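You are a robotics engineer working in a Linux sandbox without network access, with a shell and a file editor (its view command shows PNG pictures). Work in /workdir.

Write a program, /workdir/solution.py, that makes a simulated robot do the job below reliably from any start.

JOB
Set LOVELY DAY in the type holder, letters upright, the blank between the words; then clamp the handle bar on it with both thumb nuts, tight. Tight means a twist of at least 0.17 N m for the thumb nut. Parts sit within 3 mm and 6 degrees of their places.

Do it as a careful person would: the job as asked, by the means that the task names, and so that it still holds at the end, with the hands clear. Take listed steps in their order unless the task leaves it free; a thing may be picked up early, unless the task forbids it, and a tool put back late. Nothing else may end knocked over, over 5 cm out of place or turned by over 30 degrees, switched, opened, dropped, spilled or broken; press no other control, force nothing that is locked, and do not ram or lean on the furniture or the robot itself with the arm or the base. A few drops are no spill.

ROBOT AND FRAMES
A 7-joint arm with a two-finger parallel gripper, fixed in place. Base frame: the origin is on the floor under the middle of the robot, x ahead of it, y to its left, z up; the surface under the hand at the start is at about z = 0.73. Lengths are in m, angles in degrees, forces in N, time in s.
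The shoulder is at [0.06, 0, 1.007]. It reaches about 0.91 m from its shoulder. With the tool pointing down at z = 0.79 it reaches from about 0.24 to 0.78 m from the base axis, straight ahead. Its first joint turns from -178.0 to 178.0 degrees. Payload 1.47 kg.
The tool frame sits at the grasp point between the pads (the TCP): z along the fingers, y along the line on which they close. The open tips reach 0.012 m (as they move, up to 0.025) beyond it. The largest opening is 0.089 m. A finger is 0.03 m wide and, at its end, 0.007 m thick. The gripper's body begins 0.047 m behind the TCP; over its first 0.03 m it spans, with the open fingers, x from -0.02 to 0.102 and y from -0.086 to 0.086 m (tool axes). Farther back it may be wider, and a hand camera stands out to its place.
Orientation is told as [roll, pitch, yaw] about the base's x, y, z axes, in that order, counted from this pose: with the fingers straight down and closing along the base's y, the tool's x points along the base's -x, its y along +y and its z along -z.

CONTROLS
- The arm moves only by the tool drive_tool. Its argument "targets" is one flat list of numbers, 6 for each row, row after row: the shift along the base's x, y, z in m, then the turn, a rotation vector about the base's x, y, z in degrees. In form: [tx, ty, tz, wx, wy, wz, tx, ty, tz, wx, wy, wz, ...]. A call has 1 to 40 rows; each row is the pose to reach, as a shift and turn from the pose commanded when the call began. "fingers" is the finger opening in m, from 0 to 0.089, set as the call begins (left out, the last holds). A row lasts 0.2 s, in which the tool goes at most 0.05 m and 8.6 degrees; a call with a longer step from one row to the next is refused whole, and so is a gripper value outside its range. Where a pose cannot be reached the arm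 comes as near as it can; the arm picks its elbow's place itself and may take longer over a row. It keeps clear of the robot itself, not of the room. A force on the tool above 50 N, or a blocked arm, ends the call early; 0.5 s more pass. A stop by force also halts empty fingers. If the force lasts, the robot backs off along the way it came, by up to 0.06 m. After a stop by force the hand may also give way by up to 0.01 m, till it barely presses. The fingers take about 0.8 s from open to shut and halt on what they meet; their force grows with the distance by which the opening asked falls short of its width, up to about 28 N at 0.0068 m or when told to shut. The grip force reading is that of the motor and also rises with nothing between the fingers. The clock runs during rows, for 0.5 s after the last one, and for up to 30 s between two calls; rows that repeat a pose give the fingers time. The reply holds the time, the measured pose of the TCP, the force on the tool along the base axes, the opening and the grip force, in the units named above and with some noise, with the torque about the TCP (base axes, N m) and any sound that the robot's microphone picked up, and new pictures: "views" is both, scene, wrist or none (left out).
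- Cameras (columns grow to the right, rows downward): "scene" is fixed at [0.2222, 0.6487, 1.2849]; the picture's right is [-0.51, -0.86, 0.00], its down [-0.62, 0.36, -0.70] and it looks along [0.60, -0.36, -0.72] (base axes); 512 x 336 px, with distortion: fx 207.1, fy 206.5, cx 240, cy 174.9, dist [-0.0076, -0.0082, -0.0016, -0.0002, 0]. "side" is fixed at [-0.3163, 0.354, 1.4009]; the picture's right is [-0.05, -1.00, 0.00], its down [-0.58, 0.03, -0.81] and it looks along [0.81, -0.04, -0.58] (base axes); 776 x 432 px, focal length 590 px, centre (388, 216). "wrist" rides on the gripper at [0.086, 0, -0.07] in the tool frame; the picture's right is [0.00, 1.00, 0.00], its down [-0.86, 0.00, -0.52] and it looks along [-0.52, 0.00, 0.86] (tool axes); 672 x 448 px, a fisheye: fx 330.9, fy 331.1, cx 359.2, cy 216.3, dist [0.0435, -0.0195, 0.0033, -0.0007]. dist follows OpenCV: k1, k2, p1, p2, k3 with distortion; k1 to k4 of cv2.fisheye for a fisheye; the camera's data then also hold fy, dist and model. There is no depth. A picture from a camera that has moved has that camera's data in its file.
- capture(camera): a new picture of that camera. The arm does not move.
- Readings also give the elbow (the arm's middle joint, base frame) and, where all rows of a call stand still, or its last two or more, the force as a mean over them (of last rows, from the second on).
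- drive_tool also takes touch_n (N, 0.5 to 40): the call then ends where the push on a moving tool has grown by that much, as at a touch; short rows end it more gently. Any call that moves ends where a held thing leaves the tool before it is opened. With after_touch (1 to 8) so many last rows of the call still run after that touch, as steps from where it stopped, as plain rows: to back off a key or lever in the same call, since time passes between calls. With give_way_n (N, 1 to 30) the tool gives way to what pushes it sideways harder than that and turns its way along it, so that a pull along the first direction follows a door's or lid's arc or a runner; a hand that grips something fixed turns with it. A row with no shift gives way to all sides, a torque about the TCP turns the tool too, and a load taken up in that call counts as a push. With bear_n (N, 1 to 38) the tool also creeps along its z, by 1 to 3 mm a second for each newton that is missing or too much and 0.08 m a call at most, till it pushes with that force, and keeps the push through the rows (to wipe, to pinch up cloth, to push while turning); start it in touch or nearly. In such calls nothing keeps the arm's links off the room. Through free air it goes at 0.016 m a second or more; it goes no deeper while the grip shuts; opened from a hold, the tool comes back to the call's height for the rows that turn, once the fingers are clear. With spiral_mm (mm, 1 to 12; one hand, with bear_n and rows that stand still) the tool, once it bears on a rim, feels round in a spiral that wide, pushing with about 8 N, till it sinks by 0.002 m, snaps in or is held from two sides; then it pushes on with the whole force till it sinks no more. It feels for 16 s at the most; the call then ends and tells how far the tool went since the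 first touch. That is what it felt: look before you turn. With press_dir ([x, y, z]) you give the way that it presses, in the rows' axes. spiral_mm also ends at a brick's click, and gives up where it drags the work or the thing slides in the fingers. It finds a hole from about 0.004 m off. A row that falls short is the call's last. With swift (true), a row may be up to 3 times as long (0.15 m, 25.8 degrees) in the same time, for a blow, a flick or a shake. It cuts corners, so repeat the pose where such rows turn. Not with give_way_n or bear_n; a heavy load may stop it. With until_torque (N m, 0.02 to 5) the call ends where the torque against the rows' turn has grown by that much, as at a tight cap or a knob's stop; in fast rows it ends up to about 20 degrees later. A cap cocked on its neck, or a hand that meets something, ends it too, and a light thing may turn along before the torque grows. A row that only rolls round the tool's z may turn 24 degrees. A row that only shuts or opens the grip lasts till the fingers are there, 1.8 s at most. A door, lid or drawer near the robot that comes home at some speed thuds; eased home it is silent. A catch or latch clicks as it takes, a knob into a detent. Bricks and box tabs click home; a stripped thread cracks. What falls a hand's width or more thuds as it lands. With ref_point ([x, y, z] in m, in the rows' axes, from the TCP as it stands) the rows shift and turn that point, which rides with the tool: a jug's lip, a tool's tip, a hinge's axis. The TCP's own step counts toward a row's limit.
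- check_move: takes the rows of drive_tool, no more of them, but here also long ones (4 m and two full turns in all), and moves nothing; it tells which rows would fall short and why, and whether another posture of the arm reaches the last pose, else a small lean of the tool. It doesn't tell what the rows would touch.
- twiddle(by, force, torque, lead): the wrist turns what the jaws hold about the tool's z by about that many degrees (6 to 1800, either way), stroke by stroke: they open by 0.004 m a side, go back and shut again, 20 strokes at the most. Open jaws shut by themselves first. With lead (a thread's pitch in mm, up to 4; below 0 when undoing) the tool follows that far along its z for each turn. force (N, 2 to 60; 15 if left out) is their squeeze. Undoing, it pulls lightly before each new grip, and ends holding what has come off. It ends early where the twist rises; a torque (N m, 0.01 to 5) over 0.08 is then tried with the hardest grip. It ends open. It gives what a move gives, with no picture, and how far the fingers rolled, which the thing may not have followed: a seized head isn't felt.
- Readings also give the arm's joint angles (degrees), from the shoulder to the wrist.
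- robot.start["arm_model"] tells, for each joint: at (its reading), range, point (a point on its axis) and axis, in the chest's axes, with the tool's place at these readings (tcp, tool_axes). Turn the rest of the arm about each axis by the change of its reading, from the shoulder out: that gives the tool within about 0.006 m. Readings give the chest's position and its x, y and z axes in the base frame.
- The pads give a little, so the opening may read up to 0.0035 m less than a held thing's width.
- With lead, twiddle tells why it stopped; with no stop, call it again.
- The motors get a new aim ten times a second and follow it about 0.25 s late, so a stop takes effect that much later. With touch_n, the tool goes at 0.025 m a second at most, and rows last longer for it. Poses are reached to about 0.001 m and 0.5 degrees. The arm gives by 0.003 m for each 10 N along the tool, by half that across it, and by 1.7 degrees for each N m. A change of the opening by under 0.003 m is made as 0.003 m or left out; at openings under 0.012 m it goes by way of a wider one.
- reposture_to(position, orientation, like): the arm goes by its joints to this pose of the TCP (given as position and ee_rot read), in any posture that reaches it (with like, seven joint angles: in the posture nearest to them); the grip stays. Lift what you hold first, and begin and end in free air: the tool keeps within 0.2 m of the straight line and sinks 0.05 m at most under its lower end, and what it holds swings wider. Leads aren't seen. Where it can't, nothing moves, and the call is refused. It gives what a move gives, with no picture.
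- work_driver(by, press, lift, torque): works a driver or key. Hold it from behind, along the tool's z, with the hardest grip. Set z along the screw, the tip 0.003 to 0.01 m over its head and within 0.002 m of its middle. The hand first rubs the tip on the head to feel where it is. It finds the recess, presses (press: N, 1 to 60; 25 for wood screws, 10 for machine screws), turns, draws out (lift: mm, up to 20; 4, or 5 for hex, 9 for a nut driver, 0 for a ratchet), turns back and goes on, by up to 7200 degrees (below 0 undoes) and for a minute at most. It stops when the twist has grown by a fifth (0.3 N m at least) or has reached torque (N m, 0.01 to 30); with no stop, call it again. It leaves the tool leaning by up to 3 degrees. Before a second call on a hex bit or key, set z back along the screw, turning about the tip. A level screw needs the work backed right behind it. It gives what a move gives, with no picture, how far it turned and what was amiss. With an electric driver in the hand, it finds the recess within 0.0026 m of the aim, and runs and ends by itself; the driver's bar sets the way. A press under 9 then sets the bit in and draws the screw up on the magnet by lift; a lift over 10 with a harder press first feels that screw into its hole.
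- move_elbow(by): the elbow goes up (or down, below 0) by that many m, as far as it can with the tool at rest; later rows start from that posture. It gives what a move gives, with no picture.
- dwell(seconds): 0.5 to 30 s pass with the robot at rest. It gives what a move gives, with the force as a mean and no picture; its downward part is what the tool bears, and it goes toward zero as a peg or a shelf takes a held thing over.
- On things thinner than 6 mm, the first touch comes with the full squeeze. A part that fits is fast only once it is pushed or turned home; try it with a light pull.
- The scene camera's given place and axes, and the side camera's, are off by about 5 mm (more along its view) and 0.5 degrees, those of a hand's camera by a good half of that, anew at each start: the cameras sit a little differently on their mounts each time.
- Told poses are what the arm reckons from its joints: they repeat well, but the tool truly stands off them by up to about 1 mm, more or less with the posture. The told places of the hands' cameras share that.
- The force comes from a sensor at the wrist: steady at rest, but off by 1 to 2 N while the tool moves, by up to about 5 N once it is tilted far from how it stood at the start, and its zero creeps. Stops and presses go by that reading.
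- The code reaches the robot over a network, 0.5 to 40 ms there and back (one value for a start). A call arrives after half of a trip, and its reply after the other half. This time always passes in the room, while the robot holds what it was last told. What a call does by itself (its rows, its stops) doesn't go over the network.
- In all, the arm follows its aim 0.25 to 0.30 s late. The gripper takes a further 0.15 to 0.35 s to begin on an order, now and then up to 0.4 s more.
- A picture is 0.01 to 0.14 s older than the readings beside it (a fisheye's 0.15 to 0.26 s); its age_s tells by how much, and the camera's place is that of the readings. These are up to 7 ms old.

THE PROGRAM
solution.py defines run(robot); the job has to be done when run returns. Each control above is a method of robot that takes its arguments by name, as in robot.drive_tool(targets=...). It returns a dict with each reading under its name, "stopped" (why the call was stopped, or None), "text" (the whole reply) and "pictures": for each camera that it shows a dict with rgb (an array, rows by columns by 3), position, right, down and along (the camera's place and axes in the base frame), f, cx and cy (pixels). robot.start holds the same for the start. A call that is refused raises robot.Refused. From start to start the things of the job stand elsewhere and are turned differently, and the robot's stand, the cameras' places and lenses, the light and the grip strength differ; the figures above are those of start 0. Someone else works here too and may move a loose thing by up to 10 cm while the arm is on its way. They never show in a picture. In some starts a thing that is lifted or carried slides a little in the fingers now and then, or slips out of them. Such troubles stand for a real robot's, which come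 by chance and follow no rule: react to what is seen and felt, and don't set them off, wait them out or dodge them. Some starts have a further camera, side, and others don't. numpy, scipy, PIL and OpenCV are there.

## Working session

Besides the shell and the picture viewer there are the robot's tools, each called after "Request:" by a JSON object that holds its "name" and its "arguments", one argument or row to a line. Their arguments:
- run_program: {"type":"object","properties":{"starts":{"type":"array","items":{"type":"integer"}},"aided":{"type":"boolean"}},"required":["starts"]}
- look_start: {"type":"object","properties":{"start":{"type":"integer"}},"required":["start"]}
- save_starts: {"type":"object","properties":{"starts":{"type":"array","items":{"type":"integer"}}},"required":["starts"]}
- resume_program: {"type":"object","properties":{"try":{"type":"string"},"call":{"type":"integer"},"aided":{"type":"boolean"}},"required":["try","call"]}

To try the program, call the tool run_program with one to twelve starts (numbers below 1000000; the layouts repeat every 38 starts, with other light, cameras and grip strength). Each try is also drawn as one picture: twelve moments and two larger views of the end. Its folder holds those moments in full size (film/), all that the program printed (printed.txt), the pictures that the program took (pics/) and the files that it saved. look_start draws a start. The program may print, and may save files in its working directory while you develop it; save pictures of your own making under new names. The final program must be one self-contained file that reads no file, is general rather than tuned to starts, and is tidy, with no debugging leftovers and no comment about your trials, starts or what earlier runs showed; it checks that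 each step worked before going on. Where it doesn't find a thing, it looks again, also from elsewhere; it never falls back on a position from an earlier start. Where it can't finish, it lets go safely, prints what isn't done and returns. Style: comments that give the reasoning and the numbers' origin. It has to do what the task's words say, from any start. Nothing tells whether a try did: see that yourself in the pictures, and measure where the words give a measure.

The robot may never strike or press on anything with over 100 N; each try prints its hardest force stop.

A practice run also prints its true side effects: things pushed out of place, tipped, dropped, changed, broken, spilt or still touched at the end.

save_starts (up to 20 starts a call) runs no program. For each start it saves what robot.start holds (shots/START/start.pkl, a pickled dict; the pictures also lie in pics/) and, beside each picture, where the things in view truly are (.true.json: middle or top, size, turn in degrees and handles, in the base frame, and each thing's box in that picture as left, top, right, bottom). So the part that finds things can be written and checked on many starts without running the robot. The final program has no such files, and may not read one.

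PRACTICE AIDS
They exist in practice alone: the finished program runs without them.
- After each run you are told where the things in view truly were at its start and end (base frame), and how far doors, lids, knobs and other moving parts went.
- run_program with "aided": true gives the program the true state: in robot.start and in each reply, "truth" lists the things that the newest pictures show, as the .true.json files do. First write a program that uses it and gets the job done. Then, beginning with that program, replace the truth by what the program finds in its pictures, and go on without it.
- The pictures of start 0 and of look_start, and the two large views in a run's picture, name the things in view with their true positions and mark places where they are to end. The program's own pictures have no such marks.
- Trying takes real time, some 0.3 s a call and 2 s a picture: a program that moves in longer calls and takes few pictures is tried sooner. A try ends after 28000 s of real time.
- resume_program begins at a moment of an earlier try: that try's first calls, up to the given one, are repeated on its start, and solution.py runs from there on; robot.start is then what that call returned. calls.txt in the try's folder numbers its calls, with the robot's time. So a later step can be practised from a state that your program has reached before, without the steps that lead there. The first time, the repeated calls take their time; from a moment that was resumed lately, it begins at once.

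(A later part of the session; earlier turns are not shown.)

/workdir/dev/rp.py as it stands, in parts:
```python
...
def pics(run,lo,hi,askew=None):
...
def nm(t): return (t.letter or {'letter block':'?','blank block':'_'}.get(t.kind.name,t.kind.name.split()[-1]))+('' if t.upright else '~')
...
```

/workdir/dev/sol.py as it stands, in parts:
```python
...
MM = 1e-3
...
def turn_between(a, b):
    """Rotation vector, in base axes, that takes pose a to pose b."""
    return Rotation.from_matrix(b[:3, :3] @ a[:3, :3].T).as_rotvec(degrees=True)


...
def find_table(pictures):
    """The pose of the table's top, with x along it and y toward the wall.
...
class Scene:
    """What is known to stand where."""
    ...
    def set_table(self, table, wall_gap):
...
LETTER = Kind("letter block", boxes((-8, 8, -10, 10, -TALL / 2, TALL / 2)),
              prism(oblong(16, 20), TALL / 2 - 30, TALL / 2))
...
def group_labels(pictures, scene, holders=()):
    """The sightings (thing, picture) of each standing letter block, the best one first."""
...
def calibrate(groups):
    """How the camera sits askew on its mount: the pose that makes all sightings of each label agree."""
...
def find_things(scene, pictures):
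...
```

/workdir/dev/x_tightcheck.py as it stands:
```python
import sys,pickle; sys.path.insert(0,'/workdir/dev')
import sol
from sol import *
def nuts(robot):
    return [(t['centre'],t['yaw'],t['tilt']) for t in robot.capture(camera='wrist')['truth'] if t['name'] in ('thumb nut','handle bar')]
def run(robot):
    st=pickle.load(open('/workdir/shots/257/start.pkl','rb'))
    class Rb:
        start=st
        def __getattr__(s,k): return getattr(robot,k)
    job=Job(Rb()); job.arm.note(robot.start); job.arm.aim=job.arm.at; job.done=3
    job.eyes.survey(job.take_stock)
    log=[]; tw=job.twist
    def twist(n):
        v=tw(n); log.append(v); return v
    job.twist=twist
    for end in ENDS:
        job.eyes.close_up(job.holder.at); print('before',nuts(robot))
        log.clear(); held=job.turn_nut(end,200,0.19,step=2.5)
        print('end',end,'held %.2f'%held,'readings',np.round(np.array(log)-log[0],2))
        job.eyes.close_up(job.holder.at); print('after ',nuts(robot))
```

```bash
cd /workdir && export OMP_NUM_THREADS=1 OPENBLAS_NUM_THREADS=1 && ls runs/053_start257/pics/*wrist.png | wc -l; ls runs/053_start257/pics/*wrist.png | xargs -n1 basename | tr '\n' ' '; cat dev/rp.py | head -40
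```

```text
32
673_wrist.png 676_wrist.png 679_wrist.png 681_wrist.png 683_wrist.png 686_wrist.png 688_wrist.png 691_wrist.png 693_wrist.png 695_wrist.png 697_wrist.png 699_wrist.png 704_wrist.png 706_wrist.png 708_wrist.png 710_wrist.png 712_wrist.png 721_wrist.png 723_wrist.png 725_wrist.png 728_wrist.png 730_wrist.png 735_wrist.png 737_wrist.png 739_wrist.png 741_wrist.png 743_wrist.png 748_wrist.png 750_wrist.png 753_wrist.png 755_wrist.png 757_wrist.png """load wrist pictures from a run's pics folder"""
import sys,json,glob,pickle,time; sys.path.insert(0,'/workdir/dev')
from sol import *
from PIL import Image
np.set_printoptions(precision=2,suppress=True,linewidth=200)
MOUNT=pose((0.086,0,-0.07),Rotation.from_matrix(np.transpose([[0,1,0],[-.856,0,-.517],[-.517,0,.856]])).as_matrix())
def pics(run,lo,hi,askew=None):
    if askew is None: askew=pickle.load(open('/workdir/runs/%s/fit001.pkl'%run,'rb'))['askew']
    out=[]
    for f in sorted(glob.glob('/workdir/runs/%s/pics/*_wrist.png'%run)):
        n=int(f.split('/')[-1].split('_')[0])
        if lo<=n<=hi:
            d=json.load(open(f[:-3]+'json')); d['rgb']=np.array(Image.open(f).convert('RGB'))
            p=Picture(d); p.hand=p.told@inverse(MOUNT)@hand_boxes(WIDE); p.eye=p.told@askew; p.rgb=d['rgb']; out.append(p)
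    return out
def scene_of(s):
    f=[k for k in range(s%38,80,38) if glob.glob('/workdir/dev/cache/all%d.pkl'%k)][0]
    A,tb,half,T=pickle.load(open('/workdir/dev/cache/all%d.pkl'%f,'rb')); sc=Scene(); sc.set_table(tb,.013); return sc
def nm(t): return (t.letter or {'letter block':'?','blank block':'_'}.get(t.kind.name,t.kind.name.split()[-1]))+('' if t.upright else '~')
KINDS={k.name:k for k in (LETTER,BLANK,NUT,HOLDER,BAR,REST,NUT_BLOCK)}
def survey(f):
    d=pickle.load(open('/workdir/runs/'+f,'rb')); sc=Scene(); sc.set_table(d['table'],.013); P=[]
    for data,hand,eye in d['pics']:
        p=Picture(data,hand); p.eye=eye; p.rgb=np.asarray(data['rgb']); P.append(p)
    return sc,P
class Fake:
    class Refused(Exception): pass
    def __init__(s,st): s.start=st
def state(run,n,start=3):
    """scene and arm at a saved fit"""
    d=pickle.load(open('/workdir/runs/%s/fit%03d.pkl'%(run,n),'rb'))
    s=pickle.load(open(sorted(glob.glob('/workdir/runs/%s/survey*.pkl'%run))[0],'rb')); sc=Scene(); sc.set_table(s['table'],.013)
    sc.things=[Thing(KINDS[k],w,l) for k,w,l in d['things']]
    arm=Arm(Fake(pickle.load(open('/workdir/shots/%d/start.pkl'%start,'rb'))),sc); arm.note(d['reply']); arm.aim=arm.at
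    return d,sc,arm
```

```bash
cd /workdir && export OMP_NUM_THREADS=1 OPENBLAS_NUM_THREADS=1 && cat > dev/q10.py <<'EOF'
from rp import *
def cal(P,sc):
    for p in P: p.eye=p.told
    for _ in range(2):
        g=group_labels(P,sc); a=calibrate(g)
        for p in P: p.eye=p.told@a
    print(len(g),'groups',[len(x) for x in g],'askew',a[:3,3]/MM,turn_between(np.eye(4),a))
    return a
import glob
ns=[int(f.split('/')[-1][:3]) for f in sorted(glob.glob('/workdir/runs/051_start257/pics/*wrist.png'))]
print(ns[:22])
P0=pics('051_start257',ns[3],ns[17],np.eye(4)); sc=Scene(); sc.set_table(find_table(P0),.013)
a0=cal(P0,sc); sc.set_table(find_table(P0),.013)
P=pics('053_start257',679,712,np.eye(4)); a1=cal(P,sc)
for name,a in (('first',a0),('late',a1)):
    for hi in (712,757):
        P=pics('053_start257',679,hi,a)
        T=find_things(sc,P)
        print(name,hi,[(nm(t),(t.at/MM).round(1).tolist()) for t in T if t.kind is not LETTER],''.join(nm(t) for t in T if t.kind is LETTER))
EOF
cd dev && python3 q10.py
```

```text
[0, 7, 11, 15, 18, 20, 23, 25, 29, 32, 34, 37, 39, 46, 48, 51, 53, 56, 62, 70, 76, 81]
9 groups [5, 2, 3, 4, 5, 4, 3, 4, 1] askew [ 4.13  2.72 10.07] [-0.19  0.05 -0.11]
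8 groups [2, 1, 1, 1, 1, 1, 1, 1] askew [ 1.7  -2.85 -0.97] [0.16 0.12 0.01]
first 712 [('holder', [296.3, 292.1, 730.0]), ('rest', [302.2, 496.5, 730.0]), ('block', [638.0, 160.4, 730.0]), ('bar', [297.8, 292.6, 765.0]), ('nut', [373.6, 202.9, 780.6]), ('nut', [220.4, 382.1, 782.1])] VAYDEYLO?
first 757 [('holder', [296.6, 292.1, 730.0]), ('rest', [302.3, 496.7, 730.0]), ('block', [637.9, 161.2, 730.0]), ('bar', [297.9, 292.8, 765.0]), ('nut', [373.6, 202.9, 780.7]), ('nut', [220.4, 382.1, 782.4])] VAYEYL?
late 712 [('holder', [288.3, 295.5, 730.0]), ('rest', [296.8, 506.5, 730.0]), ('block', [642.0, 164.6, 730.0]), ('bar', [289.7, 294.6, 765.0]), ('nut', [369.4, 195.8, 776.7]), ('nut', [228.9, 374.3, 786.2]), ('_~', [218.3, 359.5, 750.9]), ('_~', [-14.8, 661.2, 746.9])] L?~???~
late 757 [('holder', [305.4, 293.5, 730.0]), ('rest', [296.3, 507.1, 730.0]), ('block', [634.5, 168.9, 730.0]), ('bar', [303.7, 296.2, 765.0]), ('nut~', [232.4, 377.3, 791.8]), ('nut~', [373.1, 214.4, 787.7])] A
```

```bash
cd /workdir && export OMP_NUM_THREADS=1 OPENBLAS_NUM_THREADS=1 && cd dev && sed -i 's/^P=pics(.053_start257.,679,712,np.eye(4)).*/pickle.dump((a0,sc.table),open("cal257.pkl","wb")); sys.exit()/' q10.py && python3 q10.py && cd .. && sed -i "s|    job.eyes.survey(job.take_stock)|    job.eyes.askew,tb=pickle.load(open('/workdir/dev/cal257.pkl','rb')); job.scene.set_table(tb,.013)\n    job.eyes.survey(job.take_stock)|" dev/x_tightcheck.py && cp dev/x_tightcheck.py solution.py
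```

```text
[0, 7, 11, 15, 18, 20, 23, 25, 29, 32, 34, 37, 39, 46, 48, 51, 53, 56, 62, 70, 76, 81]
9 groups [5, 2, 3, 4, 5, 4, 3, 4, 1] askew [ 4.13  2.72 10.07] [-0.19  0.05 -0.11]
```

Request:
{"name": "resume_program", "arguments": {
  "try": "051_start257",
  "call": 615,
  "aided": true
}}

```text
start 257: the program ran to its end; ended at 1160 s after 112 calls; force stops 0; side effects: none; picture: runs/054_start257/film.png
truly, at the start (base frame, m): type holder middle [0.299, 0.293, 0.756], turned 130.0 degrees; letter block middle [0.339, 0.655, 0.747], turned 132.0 degrees; letter block middle [0.444, 0.447, 0.747], turned -56.0 degrees; letter block middle [0.443, 0.318, 0.747], turned 95.0 degrees; blank block middle [0.174, 0.417, 0.745], turned -42.0 degrees; letter block middle [0.173, 0.517, 0.747], turned -117.0 degrees; letter block middle [0.393, 0.422, 0.747], turned 147.0 degrees; letter block middle [0.443, 0.153, 0.747], turned -36.0 degrees; letter block middle [0.259, 0.66, 0.747], turned 105.0 degrees; letter block middle [0.538, 0.426, 0.747], turned 127.0 degrees; letter block middle [0.371, 0.322, 0.747], turned -30.0 degrees; handle bar middle [0.593, 0.262, 0.757], turned -141.0 degrees; thumb nut middle [0.474, 0.234, 0.738], turned -114.0 degrees; thumb nut middle [0.518, 0.313, 0.738], turned -97.0 degrees; nut block middle [0.638, 0.161, 0.741], turned -45.0 degrees
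truly, at the end (base frame, m): type holder middle [0.297, 0.293, 0.756], turned 131.0 degrees; letter block middle [0.342, 0.24, 0.748], turned -49.0 degrees; letter block middle [0.329, 0.255, 0.748], turned -49.0 degrees; letter block middle [0.355, 0.225, 0.748], turned -49.0 degrees; handle bar middle [0.298, 0.293, 0.792], turned 131.0 degrees; thumb nut middle [0.22, 0.382, 0.782], turned 27.0 degrees; thumb nut middle [0.374, 0.203, 0.781], turned -54.0 degrees; type rest middle [0.302, 0.497, 0.739], turned -45.0 degrees; nut block middle [0.638, 0.161, 0.741], turned -45.0 degrees
truly, parts that move: light switch rocker turns from -7 (shut) to 7 (open) degrees: 7 at the start, 7 to 7 on the way, 7 at the end
before [([0.298, 0.293, 0.792], 131.0, 0), ([0.22, 0.382, 0.782], 31.0, 0), ([0.374, 0.203, 0.781], -54.0, 0)]
end -1 held 0.23 readings [0.   0.26 0.23]
after  [([0.298, 0.293, 0.792], 131.0, 0), ([0.22, 0.382, 0.782], 27.0, 0), ([0.374, 0.203, 0.781], -54.0, 0)]
before [([0.298, 0.293, 0.792], 131.0, 0), ([0.22, 0.382, 0.782], 27.0, 0), ([0.374, 0.203, 0.781], -54.0, 0)]
end 1 held 0.28 readings [ 0.   -0.   -0.11  0.06  0.28  0.45]
after  [([0.298, 0.293, 0.792], 131.0, 0), ([0.22, 0.382, 0.782], 27.0, 0), ([0.374, 0.203, 0.781], -54.0, 0)]
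```

```bash
cd /workdir && cp dev/sol_050.py solution.py
```

```text
(no output)
```

```bash
cd /workdir && cmp solution.py dev/sol_050.py && echo same
```

```text
same
```

Request:
{"name": "run_program", "arguments": {
  "starts": [264,265,266,267,268,269,270,271,272,273,274,275],
  "aided": false
}}

```text
start 264: the program ran to its end; ended at 1092 s after 669 calls; force stops 0; side effects: none; picture: runs/055_start264/film.png
truly, at the start (base frame, m): type holder middle [0.621, -0.079, 0.756], turned 136.0 degrees; letter block middle [0.435, 0.552, 0.747], turned 166.0 degrees; letter block middle [0.308, 0.233, 0.747], turned -145.0 degrees; letter block middle [0.461, 0.289, 0.747], turned 152.0 degrees; blank block middle [0.389, 0.257, 0.745], turned -118.0 degrees; letter block middle [0.478, 0.163, 0.747], turned -62.0 degrees; letter block middle [0.43, 0.232, 0.747], turned 49.0 degrees; letter block middle [0.668, 0.292, 0.747], turned 71.0 degrees; letter block middle [0.301, 0.557, 0.747], turned 69.0 degrees; letter block middle [0.487, 0.063, 0.747], turned 30.0 degrees; letter block middle [0.588, 0.397, 0.747], turned 62.0 degrees; handle bar middle [0.588, 0.271, 0.757], turned 139.0 degrees; thumb nut middle [0.499, 0.114, 0.738], turned 0.0 degrees; thumb nut middle [0.436, 0.098, 0.738], turned -7.0 degrees; type rest middle [0.338, 0.391, 0.739], turned -45.0 degrees
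truly, at the end (base frame, m): type holder middle [0.62, -0.079, 0.756], turned 135.0 degrees; letter block middle [0.671, -0.128, 0.748], turned -44.0 degrees; letter block middle [0.685, -0.142, 0.748], turned -45.0 degrees; letter block middle [0.599, -0.058, 0.748], turned -44.0 degrees; blank block middle [0.642, -0.1, 0.749], turned -44.0 degrees; letter block middle [0.556, -0.016, 0.748], turned -44.0 degrees; letter block middle [0.656, -0.114, 0.748], turned -45.0 degrees; letter block middle [0.571, -0.03, 0.748], turned -45.0 degrees; letter block middle [0.627, -0.086, 0.748], turned -44.0 degrees; letter block middle [0.585, -0.044, 0.748], turned -45.0 degrees; letter block middle [0.613, -0.072, 0.748], turned -44.0 degrees; handle bar middle [0.621, -0.079, 0.792], turned 135.0 degrees; thumb nut middle [0.704, -0.162, 0.781], turned 150.0 degrees; thumb nut middle [0.536, 0.004, 0.781], turned -13.0 degrees; nut block middle [0.674, 0.055, 0.741], turned -45.0 degrees
truly, parts that move: light switch rocker turns from -7 (shut) to 7 (open) degrees: 7 at the start, 7 to 7 on the way, 7 at the end
Mishap: the letter block is not in the fingers.
Done: the type is set and clamped.

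start 265: the program ran to its end; ended at 1353 s after 833 calls; force stops 0; side effects: none; picture: runs/055_start265/film.png
truly, at the start (base frame, m): type holder middle [0.415, -0.108, 0.756], turned 179.0 degrees; letter block middle [0.581, 0.007, 0.747], turned -174.0 degrees; letter block middle [0.601, 0.087, 0.747], turned -115.0 degrees; letter block middle [0.453, -0.276, 0.747], turned -76.0 degrees; blank block middle [0.524, -0.042, 0.745], turned 82.0 degrees; letter block middle [0.504, 0.229, 0.747], turned -62.0 degrees; letter block middle [0.426, -0.317, 0.747], turned -134.0 degrees; letter block middle [0.333, 0.091, 0.747], turned 122.0 degrees; letter block middle [0.638, -0.015, 0.747], turned 13.0 degrees; letter block middle [0.645, -0.187, 0.747], turned 150.0 degrees; letter block middle [0.619, 0.035, 0.747], turned 34.0 degrees; handle bar middle [0.58, -0.167, 0.757], turned -90.0 degrees; thumb nut middle [0.634, -0.284, 0.738], turned -117.0 degrees; thumb nut middle [0.373, -0.308, 0.738], turned 151.0 degrees; type rest middle [0.465, 0.088, 0.739], turned -90.0 degrees
truly, at the end (base frame, m): type holder middle [0.415, -0.109, 0.756], turned 179.0 degrees; letter block middle [0.345, -0.108, 0.748], turned 179.0 degrees; letter block middle [0.405, -0.109, 0.748], turned 179.0 degrees; letter block middle [0.444, -0.109, 0.748], turned 179.0 degrees; blank block middle [0.385, -0.108, 0.749], turned 180.0 degrees; letter block middle [0.505, -0.11, 0.748], turned 179.0 degrees; letter block middle [0.365, -0.108, 0.748], turned 180.0 degrees; letter block middle [0.484, -0.11, 0.748], turned 179.0 degrees; letter block middle [0.325, -0.108, 0.748], turned 179.0 degrees; letter block middle [0.464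, -0.109, 0.748], turned 179.0 degrees; letter block middle [0.424, -0.109, 0.748], turned 179.0 degrees; handle bar middle [0.415, -0.11, 0.792], turned -1.0 degrees; thumb nut middle [0.297, -0.107, 0.781], turned -67.0 degrees; thumb nut middle [0.533, -0.11, 0.781], turned -35.0 degrees; type rest middle [0.465, 0.088, 0.739], turned -90.0 degrees; nut block middle [0.465, -0.387, 0.741], turned -90.0 degrees
truly, parts that move: light switch rocker turns from -7 (shut) to 7 (open) degrees: 7 at the start, 7 to 7 on the way, 7 at the end
Mishap: the letter block is not in the fingers.
Mishap: the held thing left the tool.
Done: the type is set and clamped.

start 266: the program ran to its end; ended at 1922 s after 1135 calls; force stops 0; side effects: none; picture: runs/055_start266/film.png
truly, at the start (base frame, m): type holder middle [0.574, 0.483, 0.756], turned 140.0 degrees; letter block middle [0.413, 0.355, 0.747], turned -124.0 degrees; letter block middle [0.212, 0.412, 0.747], turned 81.0 degrees; letter block middle [0.505, 0.211, 0.747], turned -73.0 degrees; blank block middle [0.318, 0.277, 0.745], turned 30.0 degrees; letter block middle [0.519, 0.314, 0.747], turned 82.0 degrees; letter block middle [0.398, 0.6, 0.747], turned 88.0 degrees; letter block middle [0.481, 0.284, 0.747], turned -37.0 degrees; letter block middle [0.48, 0.345, 0.747], turned 113.0 degrees; letter block middle [0.251, 0.368, 0.747], turned -81.0 degrees; letter block middle [0.241, 0.594, 0.747], turned 40.0 degrees; handle bar middle [0.564, 0.398, 0.757], turned -45.0 degrees; thumb nut middle [0.74, 0.194, 0.738], turned -135.0 degrees; thumb nut middle [0.607, 0.282, 0.738], turned 85.0 degrees; type rest middle [0.302, 0.497, 0.739], turned -45.0 degrees
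truly, at the end (base frame, m): type holder middle [0.54, 0.453, 0.756], turned 134.0 degrees; letter block middle [0.588, 0.403, 0.748], turned -46.0 degrees; letter block middle [0.602, 0.389, 0.748], turned -46.0 degrees; letter block middle [0.519, 0.474, 0.748], turned -46.0 degrees; blank block middle [0.561, 0.431, 0.749], turned 135.0 degrees; letter block middle [0.477, 0.517, 0.748], turned -46.0 degrees; letter block middle [0.574, 0.417, 0.748], turned -46.0 degrees; letter block middle [0.49, 0.503, 0.748], turned -46.0 degrees; letter block middle [0.546, 0.446, 0.748], turned -46.0 degrees; letter block middle [0.504, 0.488, 0.748], turned -46.0 degrees; letter block middle [0.532, 0.46, 0.748], turned -46.0 degrees; handle bar middle [0.54, 0.453, 0.792], turned 134.0 degrees; thumb nut middle [0.457, 0.537, 0.781], turned 33.0 degrees; thumb nut middle [0.622, 0.368, 0.781], turned 114.0 degrees; type rest middle [0.302, 0.497, 0.739], turned -45.0 degrees
truly, parts that move: light switch rocker turns from -7 (shut) to 7 (open) degrees: 7 at the start, 7 to 7 on the way, 7 at the end
Mishap: the held thing left the tool.
Mishap: the held thing left the tool.
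Done: the type is set and clamped.

start 267: the program ran to its end; ended at 873 s after 560 calls; force stops 0; side effects: none; picture: runs/055_start267/film.png
truly, at the start (base frame, m): type holder middle [0.562, 0.221, 0.756], turned -45.0 degrees; letter block middle [0.613, 0.321, 0.747], turned -59.0 degrees; letter block middle [0.347, 0.208, 0.747], turned 132.0 degrees; letter block middle [0.685, 0.094, 0.747], turned 80.0 degrees; blank block middle [0.266, 0.415, 0.745], turned 35.0 degrees; letter block middle [0.519, 0.183, 0.747], turned 141.0 degrees; letter block middle [0.366, 0.258, 0.747], turned 161.0 degrees; letter block middle [0.56, 0.111, 0.747], turned -180.0 degrees; letter block middle [0.554, 0.348, 0.747], turned 139.0 degrees; letter block middle [0.513, 0.491, 0.747], turned -179.0 degrees; letter block middle [0.538, 0.06, 0.747], turned -81.0 degrees; handle bar middle [0.74, 0.215, 0.757], turned 141.0 degrees; thumb nut middle [0.853, 0.058, 0.738], turned -133.0 degrees; thumb nut middle [0.602, -0.009, 0.738], turned 162.0 degrees; type rest middle [0.408, 0.391, 0.739], turned -45.0 degrees; tall trunk card middle [-0.089, 0.643, 0.843], turned -45.0 degrees
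truly, at the end (base frame, m): type holder middle [0.561, 0.219, 0.756], turned -46.0 degrees; letter block middle [0.61, 0.17, 0.748], turned -46.0 degrees; letter block middle [0.623, 0.155, 0.748], turned -46.0 degrees; letter block middle [0.54, 0.24, 0.748], turned -45.0 degrees; blank block middle [0.581, 0.198, 0.749], turned -46.0 degrees; letter block middle [0.553, 0.226, 0.748], turned -45.0 degrees; letter block middle [0.595, 0.184, 0.748], turned -45.0 degrees; letter block middle [0.511, 0.269, 0.748], turned -46.0 degrees; letter block middle [0.567, 0.212, 0.748], turned -45.0 degrees; letter block middle [0.525, 0.255, 0.748], turned -45.0 degrees; letter block middle [0.497, 0.284, 0.748], turned -46.0 degrees; handle bar middle [0.561, 0.22, 0.792], turned 134.0 degrees; thumb nut middle [0.643, 0.135, 0.781], turned -121.0 degrees; thumb nut middle [0.478, 0.304, 0.781], turned 2.0 degrees; type rest middle [0.408, 0.391, 0.739], turned -45.0 degrees; nut block middle [0.744, 0.055, 0.741], turned -45.0 degrees
Done: the type is set and clamped.

start 268: the program ran to its end; ended at 1846 s after 887 calls; force stops 0; side effects: none; picture: runs/055_start268/film.png
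truly, at the start (base frame, m): type holder middle [0.553, 0.246, 0.756], turned -45.0 degrees; letter block middle [0.39, 0.275, 0.747], turned 58.0 degrees; letter block middle [0.326, 0.277, 0.747], turned -40.0 degrees; letter block middle [0.273, 0.492, 0.747], turned -27.0 degrees; blank block middle [0.447, 0.181, 0.745], turned 69.0 degrees; letter block middle [0.276, 0.286, 0.747], turned -55.0 degrees; letter block middle [0.576, 0.304, 0.747], turned 153.0 degrees; letter block middle [0.422, 0.22, 0.747], turned 25.0 degrees; letter block middle [0.456, 0.251, 0.747], turned -34.0 degrees; letter block middle [0.239, 0.335, 0.747], turned 103.0 degrees; letter block middle [0.446, 0.568, 0.747], turned -161.0 degrees; handle bar middle [0.634, 0.376, 0.757], turned -22.0 degrees; thumb nut middle [0.547, 0.126, 0.738], turned 136.0 degrees; thumb nut middle [0.824, 0.106, 0.738], turned -174.0 degrees; type rest middle [0.373, 0.426, 0.739], turned -45.0 degrees
truly, at the end (base frame, m): 
Mishap: the held thing left the tool.
Mishap: the thumb nut is not in the fingers.
Mishap: no way was found to move the thumb nut.
Mishap: no way was found to move the thumb nut.
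Mishap: no way was found to move the thumb nut.
Mishap: no way was found to move the thumb nut.
Mishap: no way was found to move the thumb nut.
Mishap: no way was found to move the thumb nut.
Mishap: no way was found to move the thumb nut.
Mishap: no way was found to move the thumb nut.
Mishap: no way was found to move the thumb nut.
Mishap: no way was found to move the thumb nut.
Mishap: no way was found to move the thumb nut.
Mishap: no way was found to move the thumb nut.
Mishap: no way was found to move the thumb nut.
Not done: starting the thumb nuts, tightening them.

start 269: the program ran to its end; ended at 917 s after 607 calls; force stops 0; side effects: none; picture: runs/055_start269/film.png
truly, at the start (base frame, m): type holder middle [0.418, -0.138, 0.756], turned 129.0 degrees; letter block middle [0.298, 0.15, 0.747], turned 90.0 degrees; letter block middle [0.537, 0.018, 0.747], turned 3.0 degrees; letter block middle [0.347, 0.104, 0.747], turned -103.0 degrees; blank block middle [0.605, 0.212, 0.745], turned -35.0 degrees; letter block middle [0.569, -0.018, 0.747], turned -103.0 degrees; letter block middle [0.612, 0.009, 0.747], turned -15.0 degrees; letter block middle [0.359, 0.054, 0.747], turned 116.0 degrees; letter block middle [0.402, 0.027, 0.747], turned -65.0 degrees; letter block middle [0.633, 0.289, 0.747], turned -16.0 degrees; letter block middle [0.534, 0.31, 0.747], turned -172.0 degrees; handle bar middle [0.624, -0.194, 0.757], turned -94.0 degrees; thumb nut middle [0.54, -0.29, 0.738], turned -38.0 degrees; thumb nut middle [0.456, -0.43, 0.738], turned 159.0 degrees; type rest middle [0.465, 0.137, 0.739], turned -90.0 degrees
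truly, at the end (base frame, m): type holder middle [0.418, -0.137, 0.756], turned 129.0 degrees; letter block middle [0.462, -0.192, 0.748], turned -51.0 degrees; letter block middle [0.424, -0.145, 0.748], turned -51.0 degrees; letter block middle [0.399, -0.114, 0.748], turned -51.0 degrees; blank block middle [0.436, -0.161, 0.749], turned 129.0 degrees; letter block middle [0.411, -0.13, 0.748], turned -51.0 degrees; letter block middle [0.449, -0.176, 0.748], turned -51.0 degrees; letter block middle [0.374, -0.083, 0.748], turned -52.0 degrees; letter block middle [0.474, -0.208, 0.748], turned -51.0 degrees; letter block middle [0.386, -0.098, 0.748], turned -51.0 degrees; letter block middle [0.362, -0.067, 0.748], turned -51.0 degrees; handle bar middle [0.419, -0.137, 0.792], turned 129.0 degrees; thumb nut middle [0.491, -0.23, 0.781], turned -165.0 degrees; thumb nut middle [0.344, -0.045, 0.781], turned 168.0 degrees; type rest middle [0.465, 0.137, 0.739], turned -90.0 degrees; nut block middle [0.465, -0.338, 0.741], turned -90.0 degrees
truly, parts that move: light switch rocker turns from -7 (shut) to 7 (open) degrees: 7 at the start, 7 to 7 on the way, 7 at the end
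Done: the type is set and clamped.

start 270: the program ran to its end; ended at 938 s after 612 calls; force stops 0; side effects: none; picture: runs/055_start270/film.png
truly, at the start (base frame, m): type holder middle [0.384, 0.346, 0.756], turned 5.0 degrees; letter block middle [0.126, 0.396, 0.747], turned 89.0 degrees; letter block middle [0.122, 0.625, 0.747], turned -96.0 degrees; letter block middle [0.265, 0.442, 0.747], turned 27.0 degrees; blank block middle [0.175, 0.489, 0.745], turned -84.0 degrees; letter block middle [0.204, 0.449, 0.747], turned 100.0 degrees; letter block middle [0.216, 0.527, 0.747], turned 152.0 degrees; letter block middle [0.163, 0.302, 0.747], turned 53.0 degrees; letter block middle [-0.077, 0.588, 0.747], turned -176.0 degrees; letter block middle [0.207, 0.642, 0.747], turned 163.0 degrees; letter block middle [0.132, 0.466, 0.747], turned 169.0 degrees; handle bar middle [0.267, 0.575, 0.757], turned 177.0 degrees; thumb nut middle [0.317, 0.463, 0.738], turned -106.0 degrees; thumb nut middle [0.487, 0.542, 0.738], turned 69.0 degrees; nut block middle [0.438, 0.465, 0.741], turned 0.0 degrees; type rest middle [-0.037, 0.465, 0.739], turned 0.0 degrees
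truly, at the end (base frame, m): type holder middle [0.384, 0.345, 0.756], turned 5.0 degrees; letter block middle [0.454, 0.351, 0.748], turned 5.0 degrees; letter block middle [0.474, 0.352, 0.748], turned 5.0 degrees; letter block middle [0.355, 0.343, 0.748], turned 5.0 degrees; blank block middle [0.414, 0.348, 0.749], turned 5.0 degrees; letter block middle [0.295, 0.338, 0.748], turned 5.0 degrees; letter block middle [0.434, 0.349, 0.748], turned 5.0 degrees; letter block middle [0.315, 0.339, 0.748], turned 5.0 degrees; letter block middle [0.394, 0.346, 0.748], turned 5.0 degrees; letter block middle [0.335, 0.341, 0.748], turned 5.0 degrees; letter block middle [0.375, 0.345, 0.748], turned 5.0 degrees; handle bar middle [0.385, 0.346, 0.792], turned 4.0 degrees; thumb nut middle [0.267, 0.336, 0.781], turned -66.0 degrees; thumb nut middle [0.502, 0.354, 0.781], turned 120.0 degrees; nut block middle [0.438, 0.465, 0.741], turned 0.0 degrees; type rest middle [-0.037, 0.465, 0.739], turned 0.0 degrees
truly, parts that move: light switch rocker turns from -7 (shut) to 7 (open) degrees: 7 at the start, 7 to 7 on the way, 7 at the end
Done: the type is set and clamped.

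start 271: the program ran to its end; ended at 899 s after 586 calls; force stops 0; side effects: none; picture: runs/055_start271/film.png
truly, at the start (base frame, m): type holder middle [0.555, 0.334, 0.756], turned -44.0 degrees; letter block middle [0.404, 0.293, 0.747], turned 63.0 degrees; letter block middle [0.549, 0.552, 0.747], turned -111.0 degrees; letter block middle [0.548, 0.434, 0.747], turned -79.0 degrees; blank block middle [0.224, 0.572, 0.745], turned -45.0 degrees; letter block middle [0.479, 0.634, 0.747], turned -63.0 degrees; letter block middle [0.501, 0.303, 0.747], turned 50.0 degrees; letter block middle [0.561, 0.234, 0.747], turned 91.0 degrees; letter block middle [0.242, 0.443, 0.747], turned 67.0 degrees; letter block middle [0.279, 0.555, 0.747], turned -48.0 degrees; letter block middle [0.458, 0.234, 0.747], turned 16.0 degrees; handle bar middle [0.654, 0.405, 0.757], turned -44.0 degrees; thumb nut middle [0.779, 0.1, 0.738], turned 129.0 degrees; thumb nut middle [0.723, 0.416, 0.738], turned -35.0 degrees; nut block middle [0.709, 0.161, 0.741], turned -45.0 degrees
truly, at the end (base frame, m): type holder middle [0.554, 0.332, 0.756], turned -44.0 degrees; letter block middle [0.604, 0.284, 0.748], turned -44.0 degrees; letter block middle [0.618, 0.27, 0.748], turned -45.0 degrees; letter block middle [0.533, 0.354, 0.748], turned -44.0 degrees; blank block middle [0.576, 0.311, 0.749], turned -44.0 degrees; letter block middle [0.547, 0.34, 0.748], turned -44.0 degrees; letter block middle [0.59, 0.297, 0.748], turned -45.0 degrees; letter block middle [0.504, 0.382, 0.748], turned -45.0 degrees; letter block middle [0.562, 0.325, 0.748], turned -44.0 degrees; letter block middle [0.519, 0.367, 0.748], turned -45.0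 degrees; letter block middle [0.49, 0.395, 0.748], turned -45.0 degrees; handle bar middle [0.555, 0.333, 0.792], turned -44.0 degrees; thumb nut middle [0.47, 0.415, 0.781], turned 77.0 degrees; thumb nut middle [0.639, 0.25, 0.781], turned -59.0 degrees; type rest middle [0.373, 0.497, 0.739], turned -45.0 degrees; nut block middle [0.709, 0.161, 0.741], turned -45.0 degrees
truly, parts that move: light switch rocker turns from -7 (shut) to 7 (open) degrees: 7 at the start, 7 to 7 on the way, 7 at the end
Done: the type is set and clamped.

start 272: the program ran to its end; ended at 1145 s after 693 calls; force stops 0; side effects: none; picture: runs/055_start272/film.png
truly, at the start (base frame, m): type holder middle [0.513, 0.209, 0.756], turned -46.0 degrees; letter block middle [0.156, 0.392, 0.747], turned -173.0 degrees; letter block middle [0.443, 0.182, 0.747], turned -106.0 degrees; letter block middle [0.475, 0.332, 0.747], turned -52.0 degrees; blank block middle [0.385, 0.341, 0.745], turned -149.0 degrees; letter block middle [0.226, 0.255, 0.747], turned -140.0 degrees; letter block middle [0.624, 0.187, 0.747], turned -158.0 degrees; letter block middle [0.464, 0.05, 0.747], turned 48.0 degrees; letter block middle [0.35, 0.214, 0.747], turned 161.0 degrees; letter block middle [0.5, 0.447, 0.747], turned 164.0 degrees; letter block middle [0.096, 0.398, 0.747], turned -95.0 degrees; handle bar middle [0.544, 0.334, 0.757], turned -42.0 degrees; thumb nut middle [0.614, 0.376, 0.738], turned 157.0 degrees; thumb nut middle [0.513, 0.092, 0.738], turned 122.0 degrees; nut block middle [0.638, 0.09, 0.741], turned -45.0 degrees
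truly, at the end (base frame, m): type holder middle [0.513, 0.208, 0.756], turned -47.0 degrees; letter block middle [0.56, 0.157, 0.748], turned -47.0 degrees; letter block middle [0.52, 0.201, 0.748], turned -47.0 degrees; letter block middle [0.492, 0.23, 0.748], turned -46.0 degrees; blank block middle [0.534, 0.186, 0.749], turned -47.0 degrees; letter block middle [0.451, 0.274, 0.748], turned -47.0 degrees; letter block middle [0.546, 0.172, 0.748], turned -47.0 degrees; letter block middle [0.465, 0.259, 0.748], turned -47.0 degrees; letter block middle [0.574, 0.143, 0.748], turned -47.0 degrees; letter block middle [0.478, 0.245, 0.748], turned -47.0 degrees; letter block middle [0.506, 0.215, 0.748], turned -47.0 degrees; handle bar middle [0.514, 0.208, 0.792], turned -47.0 degrees; thumb nut middle [0.593, 0.122, 0.781], turned 113.0 degrees; thumb nut middle [0.432, 0.294, 0.781], turned -51.0 degrees; type rest middle [0.302, 0.426, 0.739], turned -45.0 degrees; nut block middle [0.638, 0.09, 0.741], turned -45.0 degrees
truly, parts that move: light switch rocker turns from -7 (shut) to 7 (open) degrees: 7 at the start, 7 to 7 on the way, 7 at the end
Mishap: the held thing left the tool.
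Done: the type is set and clamped.

start 273: the program ran to its end; ended at 1273 s after 775 calls; force stops 0; side effects: none; picture: runs/055_start273/film.png
truly, at the start (base frame, m): type holder middle [0.386, -0.116, 0.756], turned -42.0 degrees; letter block middle [0.297, 0.206, 0.74], turned 89.0 degrees; letter block middle [0.366, 0.032, 0.747], turned -78.0 degrees; letter block middle [0.34, 0.299, 0.747], turned -158.0 degrees; blank block middle [0.322, 0.043, 0.745], turned -116.0 degrees; letter block middle [0.314, 0.14, 0.747], turned -78.0 degrees; letter block middle [0.35, 0.202, 0.738], turned 159.0 degrees; letter block middle [0.644, 0.199, 0.747], turned 120.0 degrees; letter block middle [0.64, 0.123, 0.747], turned -135.0 degrees; letter block middle [0.585, 0.046, 0.747], turned -171.0 degrees; letter block middle [0.388, 0.329, 0.747], turned 160.0 degrees; handle bar middle [0.63, -0.165, 0.757], turned 95.0 degrees; thumb nut middle [0.373, -0.392, 0.738], turned 166.0 degrees; thumb nut middle [0.344, -0.262, 0.738], turned -102.0 degrees; type rest middle [0.465, 0.138, 0.739], turned -90.0 degrees; nut block middle [0.465, -0.337, 0.741], turned -90.0 degrees
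truly, at the end (base frame, m): type holder middle [0.385, -0.116, 0.756], turned -42.0 degrees; letter block middle [0.436, -0.163, 0.748], turned -42.0 degrees; letter block middle [0.392, -0.123, 0.748], turned -42.0 degrees; letter block middle [0.363, -0.095, 0.748], turned -42.0 degrees; blank block middle [0.408, -0.136, 0.749], turned 138.0 degrees; letter block middle [0.377, -0.109, 0.748], turned -42.0 degrees; letter block middle [0.422, -0.15, 0.748], turned -43.0 degrees; letter block middle [0.333, -0.069, 0.748], turned -42.0 degrees; letter block middle [0.452, -0.177, 0.748], turned -42.0 degrees; letter block middle [0.348, -0.082, 0.748], turned -42.0 degrees; letter block middle [0.318, -0.055, 0.748], turned -42.0 degrees; handle bar middle [0.386, -0.116, 0.792], turned -42.0 degrees; thumb nut middle [0.298, -0.037, 0.781], turned -14.0 degrees; thumb nut middle [0.472, -0.195, 0.781], turned -156.0 degrees; type rest middle [0.465, 0.138, 0.739], turned -90.0 degrees; nut block middle [0.465, -0.337, 0.741], turned -90.0 degrees
Mishap: the letter block does not go into its pocket.
Done: the type is set and clamped.

start 274: the program ran to its end; ended at 1511 s after 878 calls; force stops 0; side effects: none; picture: runs/055_start274/film.png
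truly, at the start (base frame, m): type holder middle [0.238, 0.374, 0.756], turned 133.0 degrees; letter block middle [0.516, 0.22, 0.747], turned -178.0 degrees; letter block middle [0.329, 0.672, 0.747], turned -158.0 degrees; letter block middle [0.447, 0.142, 0.747], turned -156.0 degrees; blank block middle [0.212, 0.576, 0.745], turned -1.0 degrees; letter block middle [0.416, 0.363, 0.747], turned 87.0 degrees; letter block middle [0.17, 0.555, 0.747], turned 49.0 degrees; letter block middle [0.442, 0.309, 0.747], turned -118.0 degrees; letter block middle [0.42, 0.187, 0.747], turned 81.0 degrees; letter block middle [0.437, 0.459, 0.747], turned 178.0 degrees; letter block middle [0.552, 0.507, 0.747], turned -110.0 degrees; handle bar middle [0.593, 0.391, 0.757], turned -42.0 degrees; thumb nut middle [0.537, 0.069, 0.738], turned 9.0 degrees; thumb nut middle [0.61, 0.455, 0.738], turned -106.0 degrees; type rest middle [0.302, 0.497, 0.739], turned -45.0 degrees; nut block middle [0.638, 0.161, 0.741], turned -45.0 degrees
truly, at the end (base frame, m): type holder middle [0.239, 0.373, 0.756], turned 132.0 degrees; letter block middle [0.286, 0.322, 0.748], turned -48.0 degrees; letter block middle [0.299, 0.307, 0.748], turned -47.0 degrees; letter block middle [0.218, 0.395, 0.748], turned -48.0 degrees; blank block middle [0.259, 0.351, 0.749], turned 133.0 degrees; letter block middle [0.178, 0.44, 0.748], turned -47.0 degrees; letter block middle [0.273, 0.336, 0.748], turned -47.0 degrees; letter block middle [0.192, 0.425, 0.748], turned -48.0 degrees; letter block middle [0.246, 0.366, 0.748], turned -47.0 degrees; letter block middle [0.205, 0.41, 0.748], turned -47.0 degrees; letter block middle [0.232, 0.381, 0.748], turned -48.0 degrees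; handle bar middle [0.239, 0.374, 0.792], turned -48.0 degrees; thumb nut middle [0.159, 0.46, 0.781], turned 137.0 degrees; thumb nut middle [0.318, 0.286, 0.781], turned -180.0 degrees; type rest middle [0.302, 0.497, 0.739], turned -45.0 degrees
Mishap: the held thing left the tool.
Mishap: the held thing left the tool.
Mishap: the held thing left the tool.
Mishap: the thumb nut is not in the fingers.
Done: the type is set and clamped.

start 275: the program ran to its end; ended at 1271 s after 770 calls; force stops 0; side effects: none; picture: runs/055_start275/film.png
truly, at the start (base frame, m): type holder middle [0.374, 0.36, 0.756], turned 45.0 degrees; letter block middle [0.421, 0.576, 0.747], turned 25.0 degrees; letter block middle [0.254, 0.32, 0.747], turned 166.0 degrees; letter block middle [0.533, 0.52, 0.747], turned -4.0 degrees; blank block middle [0.191, 0.408, 0.745], turned -92.0 degrees; letter block middle [0.512, 0.453, 0.747], turned 176.0 degrees; letter block middle [0.501, 0.299, 0.747], turned -42.0 degrees; letter block middle [0.393, 0.617, 0.747], turned -41.0 degrees; letter block middle [0.132, 0.572, 0.747], turned 118.0 degrees; letter block middle [0.555, 0.294, 0.747], turned 177.0 degrees; letter block middle [0.28, 0.361, 0.747], turned 162.0 degrees; handle bar middle [0.655, 0.309, 0.757], turned -41.0 degrees; thumb nut middle [0.532, 0.127, 0.75], turned -70.0 degrees; thumb nut middle [0.559, 0.228, 0.738], turned -71.0 degrees; nut block middle [0.58, 0.157, 0.741], turned -40.0 degrees
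truly, at the end (base frame, m): type holder middle [0.373, 0.361, 0.756], turned 45.0 degrees; letter block middle [0.323, 0.312, 0.748], turned -136.0 degrees; letter block middle [0.308, 0.298, 0.748], turned -136.0 degrees; letter block middle [0.394, 0.381, 0.748], turned -136.0 degrees; blank block middle [0.351, 0.34, 0.749], turned 44.0 degrees; letter block middle [0.379, 0.368, 0.748], turned -135.0 degrees; letter block middle [0.337, 0.326, 0.748], turned -135.0 degrees; letter block middle [0.423, 0.41, 0.748], turned -135.0 degrees; letter block middle [0.365, 0.354, 0.748], turned -135.0 degrees; letter block middle [0.408, 0.396, 0.748], turned -136.0 degrees; letter block middle [0.437, 0.424, 0.748], turned -136.0 degrees; handle bar middle [0.374, 0.36, 0.792], turned -136.0 degrees; thumb nut middle [0.457, 0.443, 0.781], turned -95.0 degrees; thumb nut middle [0.288, 0.278, 0.781], turned 60.0 degrees; type rest middle [0.267, 0.532, 0.739], turned -45.0 degrees; nut block middle [0.58, 0.157, 0.741], turned -40.0 degrees
truly, parts that move: light switch rocker turns from -7 (shut) to 7 (open) degrees: 7 at the start, 7 to 7 on the way, 7 at the end
Mishap: the held thing left the tool.
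Mishap: the held thing left the tool.
Done: the type is set and clamped.
```

```bash
cd /workdir; ls runs/055_start268/film; ls runs/055_start268/pics/*wrist.png | xargs -n1 basename | sed 's/_wrist.png//' | sort -n | tr '\n' ' ' | cut -c1-900; echo; awk '{print $1,$2,$4}' runs/055_start268/calls.txt | awk 'NR>1 && $2-p>4.5 {printf "%s:%s(%d) ",$1,$2,$2-p} {p=$2}' | cut -c1-1500
```

```text
00_0s.png
01_50s.png
02_109s.png
03_176s.png
04_273s.png
05_393s.png
06_601s.png
07_803s.png
08_999s.png
09_1280s.png
10_1564s.png
11_1846s.png
000 007 011 015 019 021 024 026 030 033 035 038 041 047 050 052 055 057 063 069 075 080 087 093 099 107 115 122 128 134 137 148 154 157 163 171 176 187 191 193 195 197 201 204 206 208 210 216 218 220 222 225 232 238 256 260 268 273 279 285 293 297 303 309 315 321 326 337 342 346 356 359 362 364 366 369 372 374 376 378 384 386 388 390 392 400 407 419 424 428 430 432 434 437 440 442 444 446 452 454 456 458 460 470 473 475 477 479 482 485 487 489 492 497 499 501 503 505 515 518 520 522 524 527 530 532 534 536 542 544 546 548 550 560 563 565 567 569 572 575 577 579 581 586 588 591 593 595 604 607 610 612 614 617 620 622 624 626 631 633 635 637 639 649 652 654 656 658 661 664 666 668 670 675 677 679 681 683 693 696 698 700 702 705 708 710 712 714 719 721 723 725 727 737 740 742 744 746 749 752 754 756 758 763 765 767 769 771 781 784 786 788 790 793 796 798 800 802 807 809 811 813 815 825 828 

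10:20.2(5) 46:109.1(31) 192:373.2(31) 305:552.6(4) 349:647.7(31) 356:661.6(4) 374:708.4(23) 413:803.5(30) 456:900.5(30) 499:996.2(30) 542:1090.6(30) 585:1187.1(30) 628:1280.0(30) 671:1376.5(30) 714:1470.7(30) 757:1564.5(30) 800:1661.4(30) 843:1753.5(30) 886:1844.9(30) 
```

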